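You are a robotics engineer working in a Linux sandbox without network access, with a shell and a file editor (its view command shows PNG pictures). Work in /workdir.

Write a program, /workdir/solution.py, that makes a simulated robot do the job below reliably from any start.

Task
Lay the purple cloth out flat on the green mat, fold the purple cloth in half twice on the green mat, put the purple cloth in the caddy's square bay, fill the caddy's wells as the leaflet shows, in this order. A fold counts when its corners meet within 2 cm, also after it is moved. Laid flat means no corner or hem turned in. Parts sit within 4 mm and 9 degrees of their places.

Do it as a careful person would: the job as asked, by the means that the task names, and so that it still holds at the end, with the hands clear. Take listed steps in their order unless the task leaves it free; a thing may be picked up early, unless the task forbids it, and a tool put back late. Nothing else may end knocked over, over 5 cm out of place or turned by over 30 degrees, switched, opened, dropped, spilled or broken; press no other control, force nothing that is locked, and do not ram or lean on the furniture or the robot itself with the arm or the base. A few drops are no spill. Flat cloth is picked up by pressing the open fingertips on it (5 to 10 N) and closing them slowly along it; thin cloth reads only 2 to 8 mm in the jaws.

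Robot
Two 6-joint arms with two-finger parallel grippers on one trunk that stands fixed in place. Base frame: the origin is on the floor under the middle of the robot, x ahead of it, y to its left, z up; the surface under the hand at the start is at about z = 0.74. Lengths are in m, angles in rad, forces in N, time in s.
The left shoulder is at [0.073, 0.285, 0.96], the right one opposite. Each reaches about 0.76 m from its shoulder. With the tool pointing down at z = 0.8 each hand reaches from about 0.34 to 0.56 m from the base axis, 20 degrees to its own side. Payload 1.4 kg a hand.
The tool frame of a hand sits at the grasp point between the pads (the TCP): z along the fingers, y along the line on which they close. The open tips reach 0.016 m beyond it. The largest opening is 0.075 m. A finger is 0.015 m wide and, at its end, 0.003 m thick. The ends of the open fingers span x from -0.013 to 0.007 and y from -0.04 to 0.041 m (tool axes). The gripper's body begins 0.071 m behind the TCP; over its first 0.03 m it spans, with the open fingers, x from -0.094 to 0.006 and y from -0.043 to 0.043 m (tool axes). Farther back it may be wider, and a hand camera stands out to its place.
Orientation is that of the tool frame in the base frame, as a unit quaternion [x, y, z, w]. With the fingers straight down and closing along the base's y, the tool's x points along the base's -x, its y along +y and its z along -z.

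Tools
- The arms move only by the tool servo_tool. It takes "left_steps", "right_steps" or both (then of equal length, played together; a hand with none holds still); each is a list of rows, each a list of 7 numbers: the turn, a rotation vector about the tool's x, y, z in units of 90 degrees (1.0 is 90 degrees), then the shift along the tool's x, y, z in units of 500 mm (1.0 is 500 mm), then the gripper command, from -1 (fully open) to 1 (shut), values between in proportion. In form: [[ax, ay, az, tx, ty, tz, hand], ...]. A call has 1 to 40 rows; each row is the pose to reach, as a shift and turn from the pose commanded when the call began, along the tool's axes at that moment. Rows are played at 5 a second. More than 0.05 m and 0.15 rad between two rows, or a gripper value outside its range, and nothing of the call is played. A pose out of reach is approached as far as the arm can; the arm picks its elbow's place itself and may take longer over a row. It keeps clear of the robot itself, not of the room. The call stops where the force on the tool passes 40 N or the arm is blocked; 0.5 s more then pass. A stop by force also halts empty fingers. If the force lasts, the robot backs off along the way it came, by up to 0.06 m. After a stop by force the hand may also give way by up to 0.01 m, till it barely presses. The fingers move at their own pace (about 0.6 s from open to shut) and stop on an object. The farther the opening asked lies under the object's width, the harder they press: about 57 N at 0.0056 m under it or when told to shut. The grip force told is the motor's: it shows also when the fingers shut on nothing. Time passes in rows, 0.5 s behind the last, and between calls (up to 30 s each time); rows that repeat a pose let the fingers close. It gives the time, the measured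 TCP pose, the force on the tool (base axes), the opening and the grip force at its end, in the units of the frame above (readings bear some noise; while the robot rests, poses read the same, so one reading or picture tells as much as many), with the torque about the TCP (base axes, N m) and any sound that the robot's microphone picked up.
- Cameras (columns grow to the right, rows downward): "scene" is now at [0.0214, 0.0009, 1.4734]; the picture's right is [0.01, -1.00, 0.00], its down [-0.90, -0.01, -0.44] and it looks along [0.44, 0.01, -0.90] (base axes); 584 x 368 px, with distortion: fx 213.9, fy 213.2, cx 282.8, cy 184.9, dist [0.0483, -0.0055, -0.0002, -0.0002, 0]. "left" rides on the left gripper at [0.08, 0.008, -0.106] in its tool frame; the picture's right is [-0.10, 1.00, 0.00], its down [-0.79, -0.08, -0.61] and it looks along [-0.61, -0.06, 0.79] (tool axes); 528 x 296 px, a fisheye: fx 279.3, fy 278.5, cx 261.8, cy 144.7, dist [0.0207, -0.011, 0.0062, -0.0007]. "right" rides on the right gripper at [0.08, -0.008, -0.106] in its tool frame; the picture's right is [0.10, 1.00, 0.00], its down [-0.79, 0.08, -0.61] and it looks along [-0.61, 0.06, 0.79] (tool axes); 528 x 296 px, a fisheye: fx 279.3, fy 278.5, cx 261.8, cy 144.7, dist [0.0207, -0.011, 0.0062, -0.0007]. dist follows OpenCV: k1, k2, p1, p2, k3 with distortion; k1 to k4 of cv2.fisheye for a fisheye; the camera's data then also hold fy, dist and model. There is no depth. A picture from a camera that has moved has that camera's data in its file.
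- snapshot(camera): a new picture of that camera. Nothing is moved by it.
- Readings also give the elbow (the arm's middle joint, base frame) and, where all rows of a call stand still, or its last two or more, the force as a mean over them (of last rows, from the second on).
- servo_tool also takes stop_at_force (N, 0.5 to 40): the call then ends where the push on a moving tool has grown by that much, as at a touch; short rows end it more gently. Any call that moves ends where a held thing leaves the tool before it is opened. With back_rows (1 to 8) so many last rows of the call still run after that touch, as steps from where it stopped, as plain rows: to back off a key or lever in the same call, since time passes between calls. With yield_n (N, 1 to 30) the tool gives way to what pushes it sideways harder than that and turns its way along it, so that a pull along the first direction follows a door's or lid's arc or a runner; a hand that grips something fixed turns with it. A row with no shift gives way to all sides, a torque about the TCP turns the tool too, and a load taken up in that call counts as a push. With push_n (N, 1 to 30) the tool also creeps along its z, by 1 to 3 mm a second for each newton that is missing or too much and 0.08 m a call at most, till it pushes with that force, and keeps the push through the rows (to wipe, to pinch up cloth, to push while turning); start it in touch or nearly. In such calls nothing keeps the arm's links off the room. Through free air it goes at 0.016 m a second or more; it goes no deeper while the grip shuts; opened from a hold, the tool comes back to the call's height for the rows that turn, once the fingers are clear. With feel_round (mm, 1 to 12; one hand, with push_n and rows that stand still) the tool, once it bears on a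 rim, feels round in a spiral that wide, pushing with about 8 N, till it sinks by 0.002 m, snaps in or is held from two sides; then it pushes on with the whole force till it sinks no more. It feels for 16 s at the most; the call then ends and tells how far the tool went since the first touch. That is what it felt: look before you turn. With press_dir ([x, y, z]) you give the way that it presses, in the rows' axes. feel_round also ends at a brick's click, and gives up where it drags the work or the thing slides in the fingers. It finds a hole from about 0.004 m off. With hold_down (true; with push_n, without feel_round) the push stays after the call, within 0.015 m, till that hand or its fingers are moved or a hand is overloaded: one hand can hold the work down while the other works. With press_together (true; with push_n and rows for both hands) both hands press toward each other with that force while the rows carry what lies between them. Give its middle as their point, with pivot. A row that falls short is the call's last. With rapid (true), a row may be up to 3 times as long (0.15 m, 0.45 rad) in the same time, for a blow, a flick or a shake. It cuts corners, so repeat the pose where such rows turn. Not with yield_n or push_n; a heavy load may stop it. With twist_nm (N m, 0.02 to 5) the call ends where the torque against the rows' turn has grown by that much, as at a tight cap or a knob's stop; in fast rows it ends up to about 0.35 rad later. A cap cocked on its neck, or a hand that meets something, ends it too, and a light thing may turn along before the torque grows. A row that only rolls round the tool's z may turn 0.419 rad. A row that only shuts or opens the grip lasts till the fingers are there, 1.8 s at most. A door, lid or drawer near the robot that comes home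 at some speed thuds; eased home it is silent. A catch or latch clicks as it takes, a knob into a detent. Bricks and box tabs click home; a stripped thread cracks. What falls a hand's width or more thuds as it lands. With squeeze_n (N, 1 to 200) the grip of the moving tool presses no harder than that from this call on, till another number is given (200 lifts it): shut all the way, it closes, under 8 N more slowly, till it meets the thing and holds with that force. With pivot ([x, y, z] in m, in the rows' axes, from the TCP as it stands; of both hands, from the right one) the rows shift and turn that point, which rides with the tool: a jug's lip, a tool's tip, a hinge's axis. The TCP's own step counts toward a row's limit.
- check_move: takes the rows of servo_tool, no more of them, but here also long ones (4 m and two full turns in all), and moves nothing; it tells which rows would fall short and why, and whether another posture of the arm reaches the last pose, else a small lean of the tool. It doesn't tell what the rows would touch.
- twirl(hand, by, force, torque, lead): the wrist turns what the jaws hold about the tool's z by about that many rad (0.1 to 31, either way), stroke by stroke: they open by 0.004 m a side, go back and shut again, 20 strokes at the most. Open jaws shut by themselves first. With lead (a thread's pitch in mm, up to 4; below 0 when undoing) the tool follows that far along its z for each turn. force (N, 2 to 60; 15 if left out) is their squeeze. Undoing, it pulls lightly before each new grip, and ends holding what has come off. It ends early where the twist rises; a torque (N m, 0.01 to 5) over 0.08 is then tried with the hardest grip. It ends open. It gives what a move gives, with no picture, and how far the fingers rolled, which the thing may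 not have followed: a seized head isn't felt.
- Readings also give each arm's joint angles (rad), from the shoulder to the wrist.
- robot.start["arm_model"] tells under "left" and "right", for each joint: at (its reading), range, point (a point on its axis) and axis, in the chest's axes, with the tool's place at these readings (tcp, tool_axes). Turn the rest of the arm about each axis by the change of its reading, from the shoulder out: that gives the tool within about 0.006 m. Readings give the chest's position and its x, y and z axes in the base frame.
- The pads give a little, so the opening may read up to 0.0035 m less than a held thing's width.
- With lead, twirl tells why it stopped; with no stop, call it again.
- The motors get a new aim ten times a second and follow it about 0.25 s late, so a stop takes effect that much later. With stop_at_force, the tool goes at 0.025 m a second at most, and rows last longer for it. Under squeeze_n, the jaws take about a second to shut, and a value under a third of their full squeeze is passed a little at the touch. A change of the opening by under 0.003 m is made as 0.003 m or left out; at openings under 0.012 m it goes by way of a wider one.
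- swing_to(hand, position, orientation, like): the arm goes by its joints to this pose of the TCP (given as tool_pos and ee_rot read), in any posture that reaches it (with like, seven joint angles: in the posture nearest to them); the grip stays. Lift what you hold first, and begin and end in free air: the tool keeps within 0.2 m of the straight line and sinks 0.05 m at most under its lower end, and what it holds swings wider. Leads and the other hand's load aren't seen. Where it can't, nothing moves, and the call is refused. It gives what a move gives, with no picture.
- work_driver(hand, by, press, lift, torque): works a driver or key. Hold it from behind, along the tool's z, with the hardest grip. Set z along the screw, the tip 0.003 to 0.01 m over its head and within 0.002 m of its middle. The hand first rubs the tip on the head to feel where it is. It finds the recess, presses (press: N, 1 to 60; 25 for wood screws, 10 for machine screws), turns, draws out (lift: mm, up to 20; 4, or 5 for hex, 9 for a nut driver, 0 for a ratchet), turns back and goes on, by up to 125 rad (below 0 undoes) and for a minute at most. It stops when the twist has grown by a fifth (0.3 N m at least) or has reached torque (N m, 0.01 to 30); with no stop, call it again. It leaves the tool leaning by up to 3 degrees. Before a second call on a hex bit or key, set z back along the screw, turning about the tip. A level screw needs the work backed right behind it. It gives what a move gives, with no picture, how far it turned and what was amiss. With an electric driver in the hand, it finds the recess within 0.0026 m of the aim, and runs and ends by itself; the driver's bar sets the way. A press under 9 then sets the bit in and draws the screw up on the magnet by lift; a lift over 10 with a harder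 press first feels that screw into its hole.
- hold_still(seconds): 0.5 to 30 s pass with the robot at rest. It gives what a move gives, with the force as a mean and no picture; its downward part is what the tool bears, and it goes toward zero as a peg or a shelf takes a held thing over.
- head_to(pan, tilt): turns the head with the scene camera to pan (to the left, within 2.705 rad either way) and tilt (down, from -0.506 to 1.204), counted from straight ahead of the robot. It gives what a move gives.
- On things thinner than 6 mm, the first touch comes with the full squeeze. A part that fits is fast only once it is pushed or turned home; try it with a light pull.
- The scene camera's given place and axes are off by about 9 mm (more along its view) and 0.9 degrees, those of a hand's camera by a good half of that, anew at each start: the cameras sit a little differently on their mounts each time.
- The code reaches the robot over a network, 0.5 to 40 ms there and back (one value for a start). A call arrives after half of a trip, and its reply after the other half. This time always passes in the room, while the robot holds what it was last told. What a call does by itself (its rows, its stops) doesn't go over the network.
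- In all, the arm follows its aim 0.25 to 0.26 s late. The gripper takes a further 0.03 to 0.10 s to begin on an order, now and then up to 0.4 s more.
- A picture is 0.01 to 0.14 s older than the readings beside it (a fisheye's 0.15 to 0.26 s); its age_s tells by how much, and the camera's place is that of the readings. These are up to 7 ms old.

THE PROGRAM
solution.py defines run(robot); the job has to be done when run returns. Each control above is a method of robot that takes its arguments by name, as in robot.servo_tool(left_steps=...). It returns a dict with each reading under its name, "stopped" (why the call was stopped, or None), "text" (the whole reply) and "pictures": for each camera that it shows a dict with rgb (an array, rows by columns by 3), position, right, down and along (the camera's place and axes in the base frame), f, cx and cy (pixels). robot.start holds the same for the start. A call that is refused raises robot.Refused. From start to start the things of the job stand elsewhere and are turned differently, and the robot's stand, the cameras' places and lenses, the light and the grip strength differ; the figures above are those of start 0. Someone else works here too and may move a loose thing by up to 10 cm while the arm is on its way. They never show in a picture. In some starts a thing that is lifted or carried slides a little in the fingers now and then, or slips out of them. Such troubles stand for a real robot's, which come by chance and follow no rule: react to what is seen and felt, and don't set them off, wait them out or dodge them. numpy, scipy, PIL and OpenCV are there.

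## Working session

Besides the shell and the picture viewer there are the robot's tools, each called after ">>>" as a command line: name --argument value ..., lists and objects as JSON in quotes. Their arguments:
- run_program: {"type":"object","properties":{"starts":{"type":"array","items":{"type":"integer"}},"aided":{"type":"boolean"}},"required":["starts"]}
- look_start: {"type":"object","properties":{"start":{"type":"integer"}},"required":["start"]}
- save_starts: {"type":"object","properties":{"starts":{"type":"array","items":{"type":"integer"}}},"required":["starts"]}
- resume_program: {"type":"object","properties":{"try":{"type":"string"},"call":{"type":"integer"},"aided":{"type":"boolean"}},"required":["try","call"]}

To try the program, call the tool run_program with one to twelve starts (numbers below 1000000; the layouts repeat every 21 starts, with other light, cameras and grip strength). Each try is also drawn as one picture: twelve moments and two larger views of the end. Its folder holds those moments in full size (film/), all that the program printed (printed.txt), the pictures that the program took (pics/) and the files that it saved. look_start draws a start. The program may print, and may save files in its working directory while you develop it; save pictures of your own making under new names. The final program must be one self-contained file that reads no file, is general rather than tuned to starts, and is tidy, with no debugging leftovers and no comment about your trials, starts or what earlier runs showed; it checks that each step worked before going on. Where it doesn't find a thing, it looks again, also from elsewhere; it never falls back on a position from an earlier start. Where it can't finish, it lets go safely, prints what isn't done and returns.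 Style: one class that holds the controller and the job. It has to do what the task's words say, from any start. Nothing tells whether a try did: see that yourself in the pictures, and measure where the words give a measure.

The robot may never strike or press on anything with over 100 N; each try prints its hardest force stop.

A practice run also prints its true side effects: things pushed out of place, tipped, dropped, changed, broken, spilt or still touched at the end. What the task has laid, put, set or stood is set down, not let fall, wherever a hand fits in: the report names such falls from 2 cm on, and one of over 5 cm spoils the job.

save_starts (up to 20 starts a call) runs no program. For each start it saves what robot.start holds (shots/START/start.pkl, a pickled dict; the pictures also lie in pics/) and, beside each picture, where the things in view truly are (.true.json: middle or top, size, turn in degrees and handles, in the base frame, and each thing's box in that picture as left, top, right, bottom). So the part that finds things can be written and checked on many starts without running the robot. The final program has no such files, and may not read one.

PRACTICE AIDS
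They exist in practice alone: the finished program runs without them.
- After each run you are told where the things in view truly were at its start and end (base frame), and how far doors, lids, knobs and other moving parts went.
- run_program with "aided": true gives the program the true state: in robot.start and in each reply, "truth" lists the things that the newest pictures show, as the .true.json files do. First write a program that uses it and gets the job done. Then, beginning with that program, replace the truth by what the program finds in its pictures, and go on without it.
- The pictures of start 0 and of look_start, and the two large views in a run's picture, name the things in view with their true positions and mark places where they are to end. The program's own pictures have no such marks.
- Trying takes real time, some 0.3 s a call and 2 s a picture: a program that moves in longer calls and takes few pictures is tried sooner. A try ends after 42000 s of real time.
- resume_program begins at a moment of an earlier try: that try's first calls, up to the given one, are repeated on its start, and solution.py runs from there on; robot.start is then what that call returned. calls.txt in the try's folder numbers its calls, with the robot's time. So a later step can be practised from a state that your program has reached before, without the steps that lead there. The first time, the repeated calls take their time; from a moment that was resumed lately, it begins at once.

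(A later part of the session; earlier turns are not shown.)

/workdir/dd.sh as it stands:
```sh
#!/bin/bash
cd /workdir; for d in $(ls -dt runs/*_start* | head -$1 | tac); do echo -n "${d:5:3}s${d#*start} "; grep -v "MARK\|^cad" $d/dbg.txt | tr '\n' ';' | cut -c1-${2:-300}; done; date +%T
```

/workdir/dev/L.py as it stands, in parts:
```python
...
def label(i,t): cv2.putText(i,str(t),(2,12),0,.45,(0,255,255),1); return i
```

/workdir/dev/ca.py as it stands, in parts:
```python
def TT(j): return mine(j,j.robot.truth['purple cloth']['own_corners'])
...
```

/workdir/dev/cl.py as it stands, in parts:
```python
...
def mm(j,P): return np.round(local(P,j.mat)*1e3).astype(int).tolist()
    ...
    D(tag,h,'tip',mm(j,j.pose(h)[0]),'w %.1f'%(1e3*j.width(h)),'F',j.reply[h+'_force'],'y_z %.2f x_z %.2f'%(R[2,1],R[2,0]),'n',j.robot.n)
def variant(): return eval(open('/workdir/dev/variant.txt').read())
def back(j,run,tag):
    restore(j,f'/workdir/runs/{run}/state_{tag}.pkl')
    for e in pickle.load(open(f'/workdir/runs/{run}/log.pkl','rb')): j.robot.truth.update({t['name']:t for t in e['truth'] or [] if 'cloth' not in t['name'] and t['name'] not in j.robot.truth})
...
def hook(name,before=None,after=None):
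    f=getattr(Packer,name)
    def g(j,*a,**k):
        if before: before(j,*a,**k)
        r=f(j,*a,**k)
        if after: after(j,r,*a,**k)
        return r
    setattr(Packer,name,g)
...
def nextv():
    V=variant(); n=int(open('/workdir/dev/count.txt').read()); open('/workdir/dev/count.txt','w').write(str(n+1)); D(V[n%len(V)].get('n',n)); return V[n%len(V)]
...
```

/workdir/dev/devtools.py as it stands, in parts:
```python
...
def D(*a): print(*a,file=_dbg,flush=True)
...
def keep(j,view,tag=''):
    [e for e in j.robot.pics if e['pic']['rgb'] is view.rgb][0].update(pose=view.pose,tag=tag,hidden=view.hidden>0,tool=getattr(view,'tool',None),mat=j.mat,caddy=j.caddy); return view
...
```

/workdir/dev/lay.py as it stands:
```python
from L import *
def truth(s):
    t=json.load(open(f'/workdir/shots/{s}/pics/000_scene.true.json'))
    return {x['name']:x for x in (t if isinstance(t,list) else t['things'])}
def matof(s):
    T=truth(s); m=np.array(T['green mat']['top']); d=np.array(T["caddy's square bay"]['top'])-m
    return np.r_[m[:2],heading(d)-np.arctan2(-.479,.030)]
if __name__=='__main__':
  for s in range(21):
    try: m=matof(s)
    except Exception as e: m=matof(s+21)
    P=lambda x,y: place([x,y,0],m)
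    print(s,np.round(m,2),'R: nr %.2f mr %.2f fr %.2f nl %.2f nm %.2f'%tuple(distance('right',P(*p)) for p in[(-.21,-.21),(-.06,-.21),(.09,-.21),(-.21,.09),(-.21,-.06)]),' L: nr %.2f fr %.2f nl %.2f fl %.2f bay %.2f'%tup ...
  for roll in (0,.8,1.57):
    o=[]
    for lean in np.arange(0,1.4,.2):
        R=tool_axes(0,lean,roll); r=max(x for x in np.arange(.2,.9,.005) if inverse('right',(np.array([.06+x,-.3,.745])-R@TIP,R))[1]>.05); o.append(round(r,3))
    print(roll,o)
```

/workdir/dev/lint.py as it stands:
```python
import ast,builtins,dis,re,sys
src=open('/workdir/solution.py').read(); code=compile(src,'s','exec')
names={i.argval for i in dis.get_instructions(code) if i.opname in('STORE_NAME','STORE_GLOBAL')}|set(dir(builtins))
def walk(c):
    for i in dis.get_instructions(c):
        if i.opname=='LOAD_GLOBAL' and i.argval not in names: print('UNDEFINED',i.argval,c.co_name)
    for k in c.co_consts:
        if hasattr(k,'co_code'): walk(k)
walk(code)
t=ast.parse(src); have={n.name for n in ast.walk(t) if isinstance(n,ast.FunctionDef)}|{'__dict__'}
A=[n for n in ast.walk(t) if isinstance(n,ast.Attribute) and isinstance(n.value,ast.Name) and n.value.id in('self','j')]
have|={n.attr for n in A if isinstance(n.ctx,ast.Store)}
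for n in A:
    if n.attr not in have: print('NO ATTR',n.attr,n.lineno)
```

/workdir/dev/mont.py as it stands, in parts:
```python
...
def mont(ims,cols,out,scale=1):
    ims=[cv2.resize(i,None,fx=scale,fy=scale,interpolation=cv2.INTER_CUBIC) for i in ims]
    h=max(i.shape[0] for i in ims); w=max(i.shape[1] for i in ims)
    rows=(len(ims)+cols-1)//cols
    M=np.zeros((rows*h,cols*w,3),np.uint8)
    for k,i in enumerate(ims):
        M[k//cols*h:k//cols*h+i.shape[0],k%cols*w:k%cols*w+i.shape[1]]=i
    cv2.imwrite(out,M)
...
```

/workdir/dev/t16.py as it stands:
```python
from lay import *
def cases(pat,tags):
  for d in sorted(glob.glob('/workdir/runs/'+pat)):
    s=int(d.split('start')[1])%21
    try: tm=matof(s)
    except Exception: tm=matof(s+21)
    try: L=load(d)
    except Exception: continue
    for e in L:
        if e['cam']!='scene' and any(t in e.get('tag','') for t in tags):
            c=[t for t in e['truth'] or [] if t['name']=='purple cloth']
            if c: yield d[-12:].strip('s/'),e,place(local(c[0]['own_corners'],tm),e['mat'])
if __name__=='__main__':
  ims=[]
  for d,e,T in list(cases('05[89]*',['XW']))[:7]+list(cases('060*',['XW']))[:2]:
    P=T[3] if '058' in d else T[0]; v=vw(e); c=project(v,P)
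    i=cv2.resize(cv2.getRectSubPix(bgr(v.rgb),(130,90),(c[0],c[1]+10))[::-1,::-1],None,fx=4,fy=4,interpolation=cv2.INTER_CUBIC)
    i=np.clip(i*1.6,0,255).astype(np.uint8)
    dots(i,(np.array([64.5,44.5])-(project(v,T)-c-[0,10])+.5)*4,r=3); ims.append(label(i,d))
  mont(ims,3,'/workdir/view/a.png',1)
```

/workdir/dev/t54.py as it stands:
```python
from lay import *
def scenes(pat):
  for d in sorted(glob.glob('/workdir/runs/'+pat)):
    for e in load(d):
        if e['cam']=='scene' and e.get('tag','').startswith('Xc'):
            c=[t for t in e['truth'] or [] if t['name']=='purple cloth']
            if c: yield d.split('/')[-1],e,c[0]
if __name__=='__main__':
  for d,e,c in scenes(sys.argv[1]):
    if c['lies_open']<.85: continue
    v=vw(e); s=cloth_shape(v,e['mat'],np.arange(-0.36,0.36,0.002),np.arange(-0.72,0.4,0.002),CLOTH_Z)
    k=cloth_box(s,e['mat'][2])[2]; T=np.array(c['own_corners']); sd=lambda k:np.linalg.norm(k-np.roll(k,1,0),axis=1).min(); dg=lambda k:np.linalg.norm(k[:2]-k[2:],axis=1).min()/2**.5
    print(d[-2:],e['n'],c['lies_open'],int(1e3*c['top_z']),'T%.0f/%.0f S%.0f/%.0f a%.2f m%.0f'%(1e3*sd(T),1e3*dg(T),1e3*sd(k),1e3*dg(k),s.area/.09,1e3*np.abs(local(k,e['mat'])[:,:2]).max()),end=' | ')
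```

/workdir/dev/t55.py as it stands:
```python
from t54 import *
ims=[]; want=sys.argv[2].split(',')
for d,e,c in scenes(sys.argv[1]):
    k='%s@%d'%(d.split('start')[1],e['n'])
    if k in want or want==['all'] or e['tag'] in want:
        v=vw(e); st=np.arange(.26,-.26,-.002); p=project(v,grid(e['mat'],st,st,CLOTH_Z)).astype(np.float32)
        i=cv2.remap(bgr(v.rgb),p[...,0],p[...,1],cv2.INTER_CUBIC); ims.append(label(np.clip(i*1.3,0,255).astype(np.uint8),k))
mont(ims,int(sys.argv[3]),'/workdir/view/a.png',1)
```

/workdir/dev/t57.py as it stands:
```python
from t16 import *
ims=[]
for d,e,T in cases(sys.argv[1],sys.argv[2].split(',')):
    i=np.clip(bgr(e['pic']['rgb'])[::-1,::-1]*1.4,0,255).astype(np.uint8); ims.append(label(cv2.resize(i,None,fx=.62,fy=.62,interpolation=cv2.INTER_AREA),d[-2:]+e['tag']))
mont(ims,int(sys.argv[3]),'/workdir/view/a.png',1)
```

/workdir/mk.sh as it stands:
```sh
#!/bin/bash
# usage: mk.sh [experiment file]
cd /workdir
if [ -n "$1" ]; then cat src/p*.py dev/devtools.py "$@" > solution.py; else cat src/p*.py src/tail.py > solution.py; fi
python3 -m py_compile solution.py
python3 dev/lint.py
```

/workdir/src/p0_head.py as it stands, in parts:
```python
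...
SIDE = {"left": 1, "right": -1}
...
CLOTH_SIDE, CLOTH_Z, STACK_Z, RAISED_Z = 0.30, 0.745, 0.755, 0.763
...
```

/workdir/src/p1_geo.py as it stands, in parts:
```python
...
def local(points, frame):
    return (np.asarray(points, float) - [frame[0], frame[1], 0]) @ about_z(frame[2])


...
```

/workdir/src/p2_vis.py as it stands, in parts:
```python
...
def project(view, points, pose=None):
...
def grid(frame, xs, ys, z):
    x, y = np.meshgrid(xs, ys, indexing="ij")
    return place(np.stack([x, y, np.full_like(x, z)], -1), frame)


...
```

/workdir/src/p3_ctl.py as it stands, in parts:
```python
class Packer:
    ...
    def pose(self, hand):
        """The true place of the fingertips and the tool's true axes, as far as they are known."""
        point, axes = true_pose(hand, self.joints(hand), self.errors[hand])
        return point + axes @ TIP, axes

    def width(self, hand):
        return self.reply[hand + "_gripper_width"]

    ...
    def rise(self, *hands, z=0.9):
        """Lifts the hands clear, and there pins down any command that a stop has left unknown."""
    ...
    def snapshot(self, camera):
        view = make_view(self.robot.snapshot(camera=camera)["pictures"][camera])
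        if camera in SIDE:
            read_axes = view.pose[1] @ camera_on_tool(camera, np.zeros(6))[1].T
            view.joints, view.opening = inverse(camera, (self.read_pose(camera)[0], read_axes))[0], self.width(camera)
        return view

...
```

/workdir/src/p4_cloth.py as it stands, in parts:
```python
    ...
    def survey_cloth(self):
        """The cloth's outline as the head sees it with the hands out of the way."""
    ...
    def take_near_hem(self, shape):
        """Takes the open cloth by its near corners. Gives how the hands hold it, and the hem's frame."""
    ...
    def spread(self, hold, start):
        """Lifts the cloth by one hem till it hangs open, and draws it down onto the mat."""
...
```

View /workdir/view/a.png

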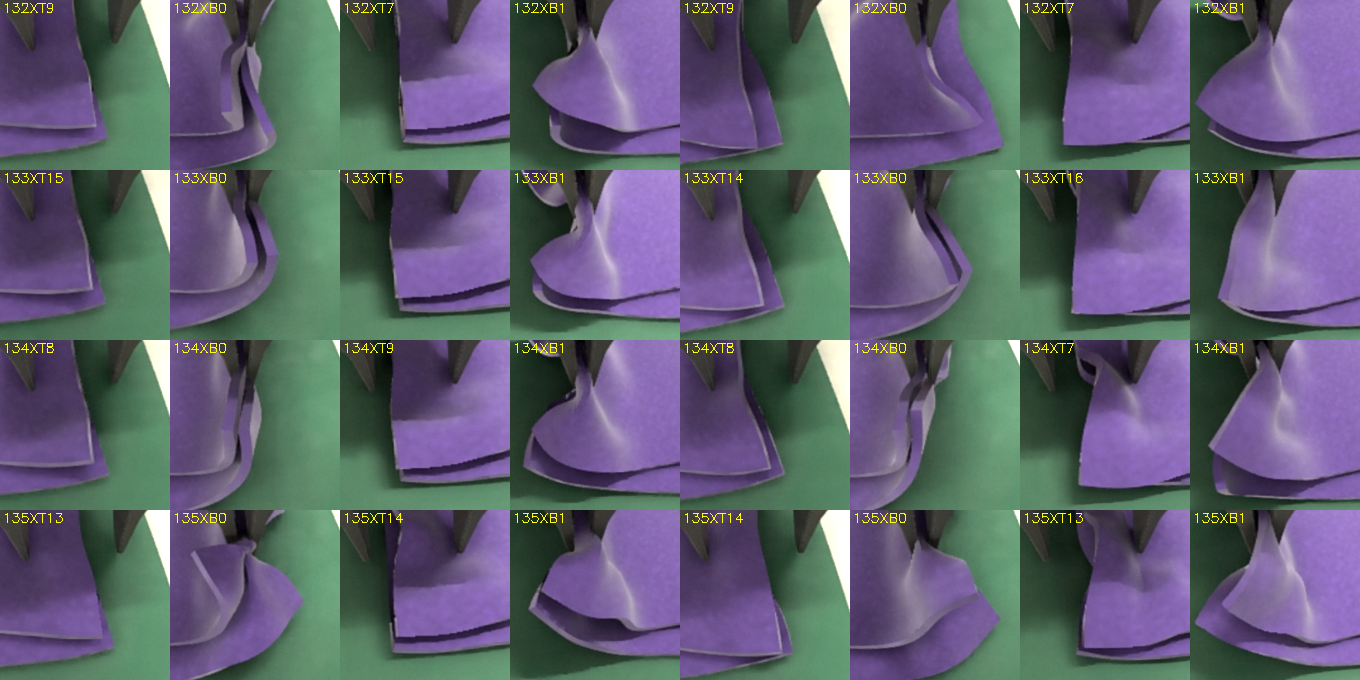

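```bash
cd /workdir/dev && python3 t55.py '119_start[67][32]' 63@78,63@79,63@80,63@145,63@169,63@205,63@242,72@82,72@108,72@138,72@168,72@197 5 ; cat > /tmp/y.py <<'EOF'
import sys; sys.path.insert(0,'/workdir/dev')
from t54 import *
ims=[]
for pat,lim in (('119_start63',210),('119_start72',200)):
  for d,e,c in scenes(pat):
    if e['n']<50 or e['n']>lim or e['n'] in (95,151,169): continue
    v=vw(e); p=project(v,grid(e['mat'],np.arange(.26,-.26,-.002),np.arange(.24,-.34,-.002),CLOTH_Z)).astype(np.float32)
    i=np.clip(cv2.remap(bgr(v.rgb),p[...,0],p[...,1],cv2.INTER_CUBIC)*1.3,0,255).astype(np.uint8)
    for n,q in zip('ABCD',local(c['own_corners'],e['mat'])): cv2.putText(i,n,(int((.24-q[1])/.002)-4,int((.26-q[0])/.002)+4),0,.45,(0,255,255),1)
    ims.append(label(i,'%s@%d'%(d[-2:],e['n'])))
mont(ims,5,'/workdir/view/a.png',1)
EOF
python3 /tmp/y.py; cd ..; sed -n 58,74p runs/119_start63/calls.txt | awk '{printf "%s:%s:%s ",$1,$2,substr($4,1,4)}'; echo; sed -n 62,82p runs/119_start72/calls.txt | awk '{printf "%s:%s:%s ",$1,$2,substr($4,1,4)}'
```

```text
58:102.8:serv 59:103.8:hold 60:103.9:snap 61:105.2:serv 62:105.9:serv 63:109.7:serv 64:111.6:serv 65:113.8:serv 66:115.5:serv 67:116.4:serv 68:117.3:serv 69:118.0:swin 70:122.8:serv 71:128.8:serv 72:130.7:serv 73:132.3:serv 74:133.0:swin 
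62:110.2:snap 63:111.5:serv 64:112.3:serv 65:113.0:serv 66:116.8:serv 67:123.5:serv 68:125.5:serv 69:128.4:serv 70:131.3:serv 71:133.3:serv 72:134.8:hold 73:140.9:serv 74:141.9:serv 75:143.6:serv 76:150.0:serv 77:150.7:serv 78:152.1:serv 79:153.6:serv 80:158.2:serv 81:158.9:serv 82:158.9:snap 
```

View /workdir/view/a.png

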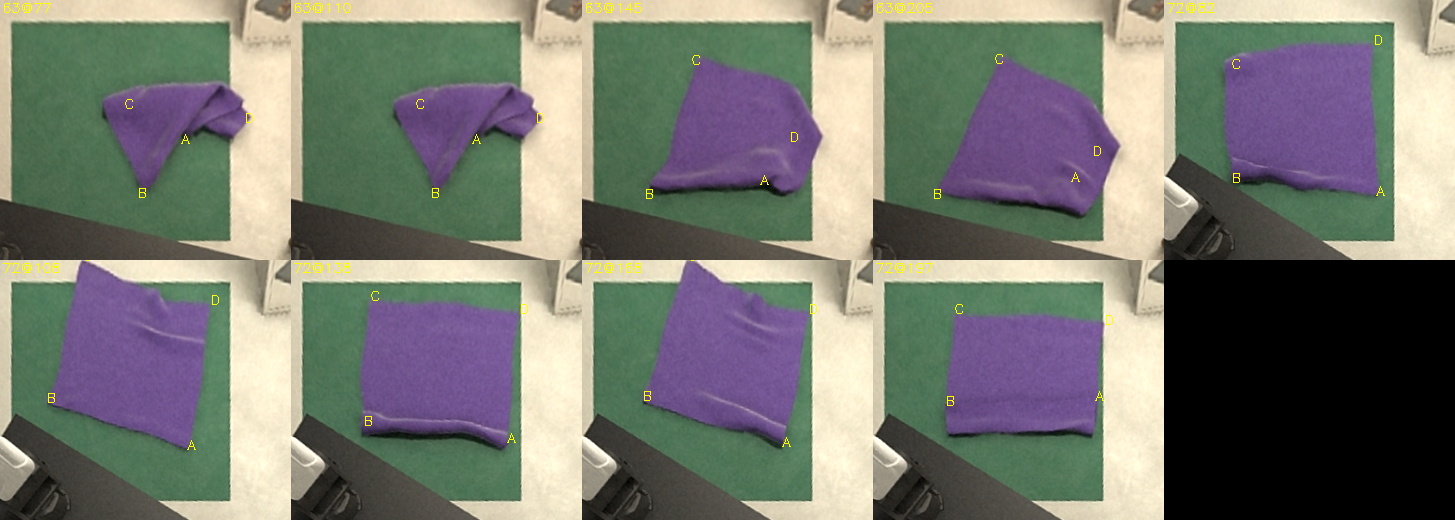

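```bash
cd /workdir && cat > dev/e54.py <<'EOF'
def shot(j,tag):
    for h in SIDE: v=j.snapshot(h); v.hidden=np.zeros(1); keep(j,v,'XB'+tag+h[0])
    T=TT(j); D(tag,*[h[0]+str(mm(j,j.pose(h)[0]))+str(mm(j,T[int(h=='left')]))+'w%.0f'%(1e3*j.width(h)) for h in SIDE])
hook('grip',lambda j,*a,**k: shot(j,'g0'),lambda j,r,*a,**k: shot(j,'g1'))
def experiment(j):
    V=nextv(); back(j,*V['at']); j.spread(*j.take_near_hem(j.survey_cloth())); j.rise(*SIDE,z=.8); shot(j,'r1'); j.rise(*SIDE); shot(j,'r2'); j.survey_cloth()
EOF
echo "[dict(n='',at=('119_start72','168'))]" > dev/variant.txt; ./mk.sh dev/cl.py dev/pa.py dev/ca.py dev/e54.py
```

```text
(no output)
```

>>> resume_program --try "119_start72" --call 168 --aided true

```text
start 72: the program ran to its end; ended at 356 s after 43 calls; force stops 0; side effects: none; picture: runs/136_start72/film.png
truly, at the start (base frame, m): purple cloth middle [0.444, 0.077, 0.749], its own corners [[0.552, 0.077, 0.762], [0.27, 0.02, 0.766], [0.322, 0.042, 0.748], [0.568, 0.195, 0.743]], 43% lying open; green mat top [0.335, 0.351, 0.741], turned -58.0 degrees; caddy's square bay top [0.612, -0.041, 0.745], turned -58.0 degrees; wax tin middle [0.456, -0.142, 0.76], turned 160.0 degrees; chrome paste tin middle [0.543, -0.28, 0.76], turned -63.0 degrees; alloy polish bottle middle [0.486, -0.214, 0.782], turned 154.0 degrees; touch-up paint bottle middle [0.546, -0.206, 0.77], turned -146.0 degrees; visor spray bottle middle [0.487, -0.337, 0.785], turned -43.0 degrees; saddle soap bottle middle [0.374, -0.101, 0.78], turned -163.0 degrees; spoke brush middle [0.415, -0.217, 0.777], turned 168.0 degrees
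truly, at the end (base frame, m):
```

```bash
cd /workdir && ./dd.sh 1 900; cd dev; python3 t57.py '136*' XB 4
```

```text
136s72 ;@2 open 0.89 s266 NOTFLAT;g0 l[-61, 83, 754][-57, 91, 757]w4 r[-66, -193, 754][-74, -204, 767]w7;g1 l[-69, 85, 754][-63, 94, 751]w30 r[-63, -190, 755][-81, -203, 761]w30;r1 l[-68, 86, 803][-86, 89, 746]w30 r[-64, -192, 798][-47, -208, 774]w30;r2 l[-68, 85, 901][-86, 89, 746]w30 r[-62, -192, 902][-46, -208, 775]w30;@38 open 0.77 s158 NOTFLAT;
16:27:44
```

View /workdir/view/a.png

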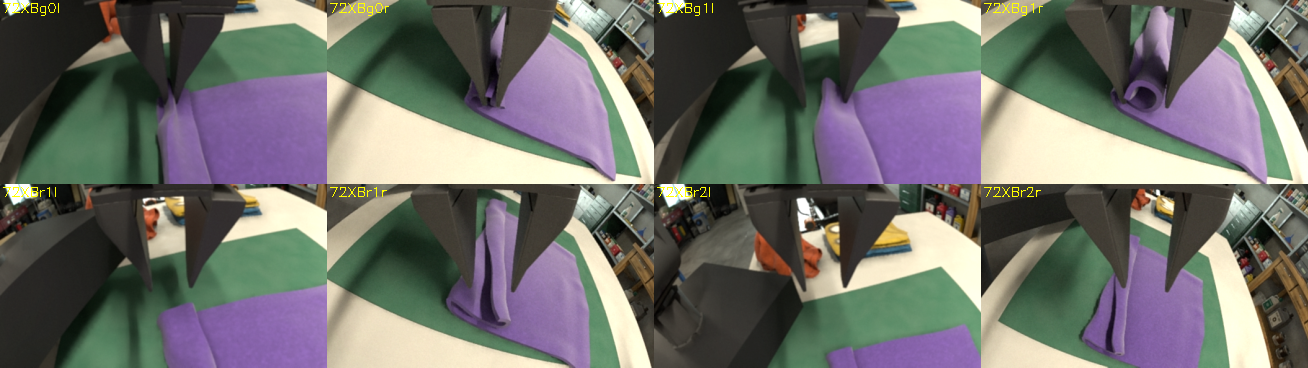

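```bash
cd /workdir && wc -l src/*.py && cat src/p0_head.py && cat mk.sh
```

```text
    98 src/p0_head.py
   257 src/p1_geo.py
   405 src/p2_vis.py
   347 src/p3_ctl.py
    98 src/p3z_world.py
   418 src/p4_cloth.py
   307 src/p5_parts.py
  1930 total
"""Lay the purple cloth flat, fold it twice, stow it in the caddy and fill the caddy's wells.

The green mat anchors the frame in which everything is measured. Each hand picture is
registered on the edges of the mat and the caddy, and these registrations keep a model of
each arm's errors up to date, so that all goals can be given as true poses.
"""
from collections import namedtuple
from contextlib import contextmanager, suppress
from functools import lru_cache
from itertools import combinations, product
from types import SimpleNamespace

import cv2
import numpy as np
from scipy.optimize import least_squares
from scipy.spatial.distance import cdist
from scipy.spatial.transform import Rotation

# ---- The robot -------------------------------------------------------------------------
SIDE = {"left": 1, "right": -1}
JOINT_RANGE = np.array([[-2.583, 3.019], [-1.536, 2.059], [0.035, 3.054],
                        [-1.536, 1.536], [0.035, 3.107], [-2.059, 2.059]])
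JOINT_LAG = np.array([0.005, 0.016, 0.012, 0.007, 0.007, 0.006])
MOST_ROLL = 1.92
UPPER_ARM, FOREARM, WRIST_DROP = 0.264, np.array([0.245, 0.0, 0.06]), 0.074
WRIST_TO_TCP = np.array([0.0439, 0.0, 0.1663])
DOWN = np.diag([-1.0, 1.0, -1.0])
UP = np.array([0.0, 0.0, 1.0])
FULL_OPENING = 0.075
TIP = np.array([0.0, 0.0, 0.016])
# Outline of the finger on the +y side as the hand camera sees it; y counts from its pad.
FINGER = np.array([[0.0082, 0.0221, -0.0532], [0.0072, 0.0071, -0.0141], [0.0054, 0.0033, 0.016],
                   [0.0046, 0.0007, 0.016], [-0.0052, 0.0006, 0.016], [-0.0166, 0.0003, 0.0004],
                   [-0.0393, 0.0008, -0.0276]])
# Balls round the wrist, the gripper, its camera and its fingers: place in the tool frame and radius.
HAND_BALLS = np.array([[-0.045, 0, -0.167, 0.055], [-0.042, 0, -0.068, 0.08], [0.082, 0, -0.118, 0.04], [-0.017, 0, -0.003, 0.052]])
SHOULDER_PLATE = ([-1, -0.42, 0.8], [0.146, 0.42, 0.845])
# Spread of an arm's errors: joint zeros, sag of joints 2 to 5, base place and tilt, tool place and tilt.
ARM_SPREAD = np.array([0.02, 0.03, 0.03, 0.04, 0.04, 0.04, 0.003, 0.003, 0.015, 0.015,
                       0.02, 0.02, 0.01, 0.012, 0.015, 0.02, 0.002, 0.002, 0.003, 0.007, 0.007, 0.007])

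# ---- The things of the job -------------------------------------------------------------
TABLE_Z, MAT_Z, MAT_HALF = 0.74, 0.741, 0.22
# The caddy's own frame: x away from the robot, y from the wells towards the square bay.
CADDY_HALF = np.array([0.0965, 0.1575])
BAY_MIDDLE, BAY_HALF, BAY_Z, WALL_Z = np.array([0.0, 0.061]), 0.0925, 0.745, 0.77
BLOCK_Z, WELL_Z = 0.766, 0.746
WELLS = np.array([[-0.060, -0.0665, 0.026], [0.002, -0.0665, 0.023], [0.060, -0.0665, 0.020],
                  [-0.068, -0.1265, 0.012], [-0.027, -0.1265, 0.014], [0.018, -0.1265, 0.016],
                  [0.066, -0.1265, 0.018]])
# The hands keep out of the room behind the caddy, where the leaflet leans.
LEAFLET_ROOM = ([0.135, -0.3, 0], [1, 0.3, 1.02])
# The parts in the leaflet's order. For shares of the height, `profile` gives the share of the radius, `band` the
# edges of a label, and `looks` the logarithms of red and blue over green and the brightness beside the table's.
Part = namedtuple("Part", "name step well radius height profile band looks")
TIN = (0, 0.91), (0.04, 0.97), (0.72, 0.97), (0.74, 1), (0.96, 1), (1, 0.94)
BOTTLE = (0, 0.9), (0.02, 1), (0.72, 1), (0.82, 0.58), (0.98, 0.58), (1, 0.52)
BRUSH = (0, 0.88), (0.02, 1), (0.6, 1), (0.62, 0.93), (0.74, 0.86), (0.98, 0.98), (1, 0.9)
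PARTS = (
    Part("chrome paste tin", 1, 1, 0.022, 0.040, TIN, (), ((0.4, 0.7, 0, 0.22), (0.7, 0.8, 0, 0.22), (1, 0.75, 0.03, 0.5))),
    Part("wax tin", 1, 0, 0.025, 0.040, TIN, (), ((0.4, 0.17, -0.4, 0.28), (0.7, 0.17, -0.45, 0.28), (1, 0.17, -0.35, 0.62))),
    Part("alloy polish bottle", 2, 2, 0.019, 0.085, BOTTLE, (0.46, 0.6),
         ((0.12, 0, -0.02, 0.55), (0.36, 0, -0.02, 0.67), (0.53, 0, -0.02, 0.34), (0.68, 0, 0, 0.75), (0.9, 0, 0, 0.85), (1, 0, 0, 1.3))),
    Part("spoke brush", 3, 4, 0.013, 0.075, BRUSH, (0.61, 0.74),
         ((0.15, 0.22, -0.36, 0.33), (0.48, 0.22, -0.36, 0.36), (0.88, 0.04, -0.03, 0.2), (1, 0.06, -0.04, 0.34))),
    Part("touch-up paint bottle", 3, 3, 0.011, 0.060, BOTTLE, (0.44, 0.7),
         ((0.15, 0, -0.03, 0.22), (0.56, 0, 0, 0.55), (0.85, 0, 0, 0.2), (1, 0, 0, 0.33))),
    Part("saddle soap bottle", 4, 6, 0.017, 0.080, BOTTLE, (0.24, 0.41),
         ((0.12, -0.3, -0.22, 0.27), (0.32, -0.05, -0.05, 0.5), (0.52, -0.4, -0.28, 0.3), (0.68, -0.4, -0.28, 0.32),
          (0.9, -0.48, -0.32, 0.3), (1, -0.4, -0.26, 0.52))),
    Part("visor spray bottle", 4, 5, 0.015, 0.090, BOTTLE, (0.24, 0.4),
         ((0.12, -0.22, 0.33, 0.3), (0.32, -0.03, 0.05, 0.55), (0.52, -0.28, 0.42, 0.36), (0.68, -0.3, 0.44, 0.37),
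          (0.9, -0.4, 0.52, 0.33), (1, -0.3, 0.46, 0.54))))
CLOTH_SIDE, CLOTH_Z, STACK_Z, RAISED_Z = 0.30, 0.745, 0.755, 0.763
# A part is tilted by this angle as it enters its well.
DIP = 0.13
# The least x at which an upright hand can pinch a hem beside the robot's shoulder plate.
NEAREST_CORNER = (0.28, 0.32, 0.39, 0.45), (0.22, 0.25, 0.25, 0.215)
# In a bite at the cloth's edge, the outer fingertip comes down this far beside it.
OUTSIDE = 0.011
# The soft arm is led this far into the cloth, so that the outer fingertip slides and the inner one stays.
LEAD = 0.012
CORNER_BITE = 0.032
SPLAY = 0.1
STACK_BITE, STACK_TILT = 0.048, 0.15
# The folded cloth is drawn by a spot this far from the middle of its edge, away from the stiff closed corner.
STOW_ASIDE = -0.008
# It trails as if it ran on an axle this far behind the fingers.
TOWED_LENGTH = 0.1
# In the first fold, the hands start to lay the hanging cloth down this far before the middle of its place.
STRIP_START = 0.155
# A corner of the cloth's outline as seen from `eye`; `share` tells how much of a disc round it is cloth.
Corner = namedtuple("Corner", "point outward share eye")


class Trouble(Exception):
    """A step did not work out."""

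#!/bin/bash
# usage: mk.sh [experiment file]
cd /workdir
if [ -n "$1" ]; then cat src/p*.py dev/devtools.py "$@" > solution.py; else cat src/p*.py src/tail.py > solution.py; fi
python3 -m py_compile solution.py
python3 dev/lint.py
```

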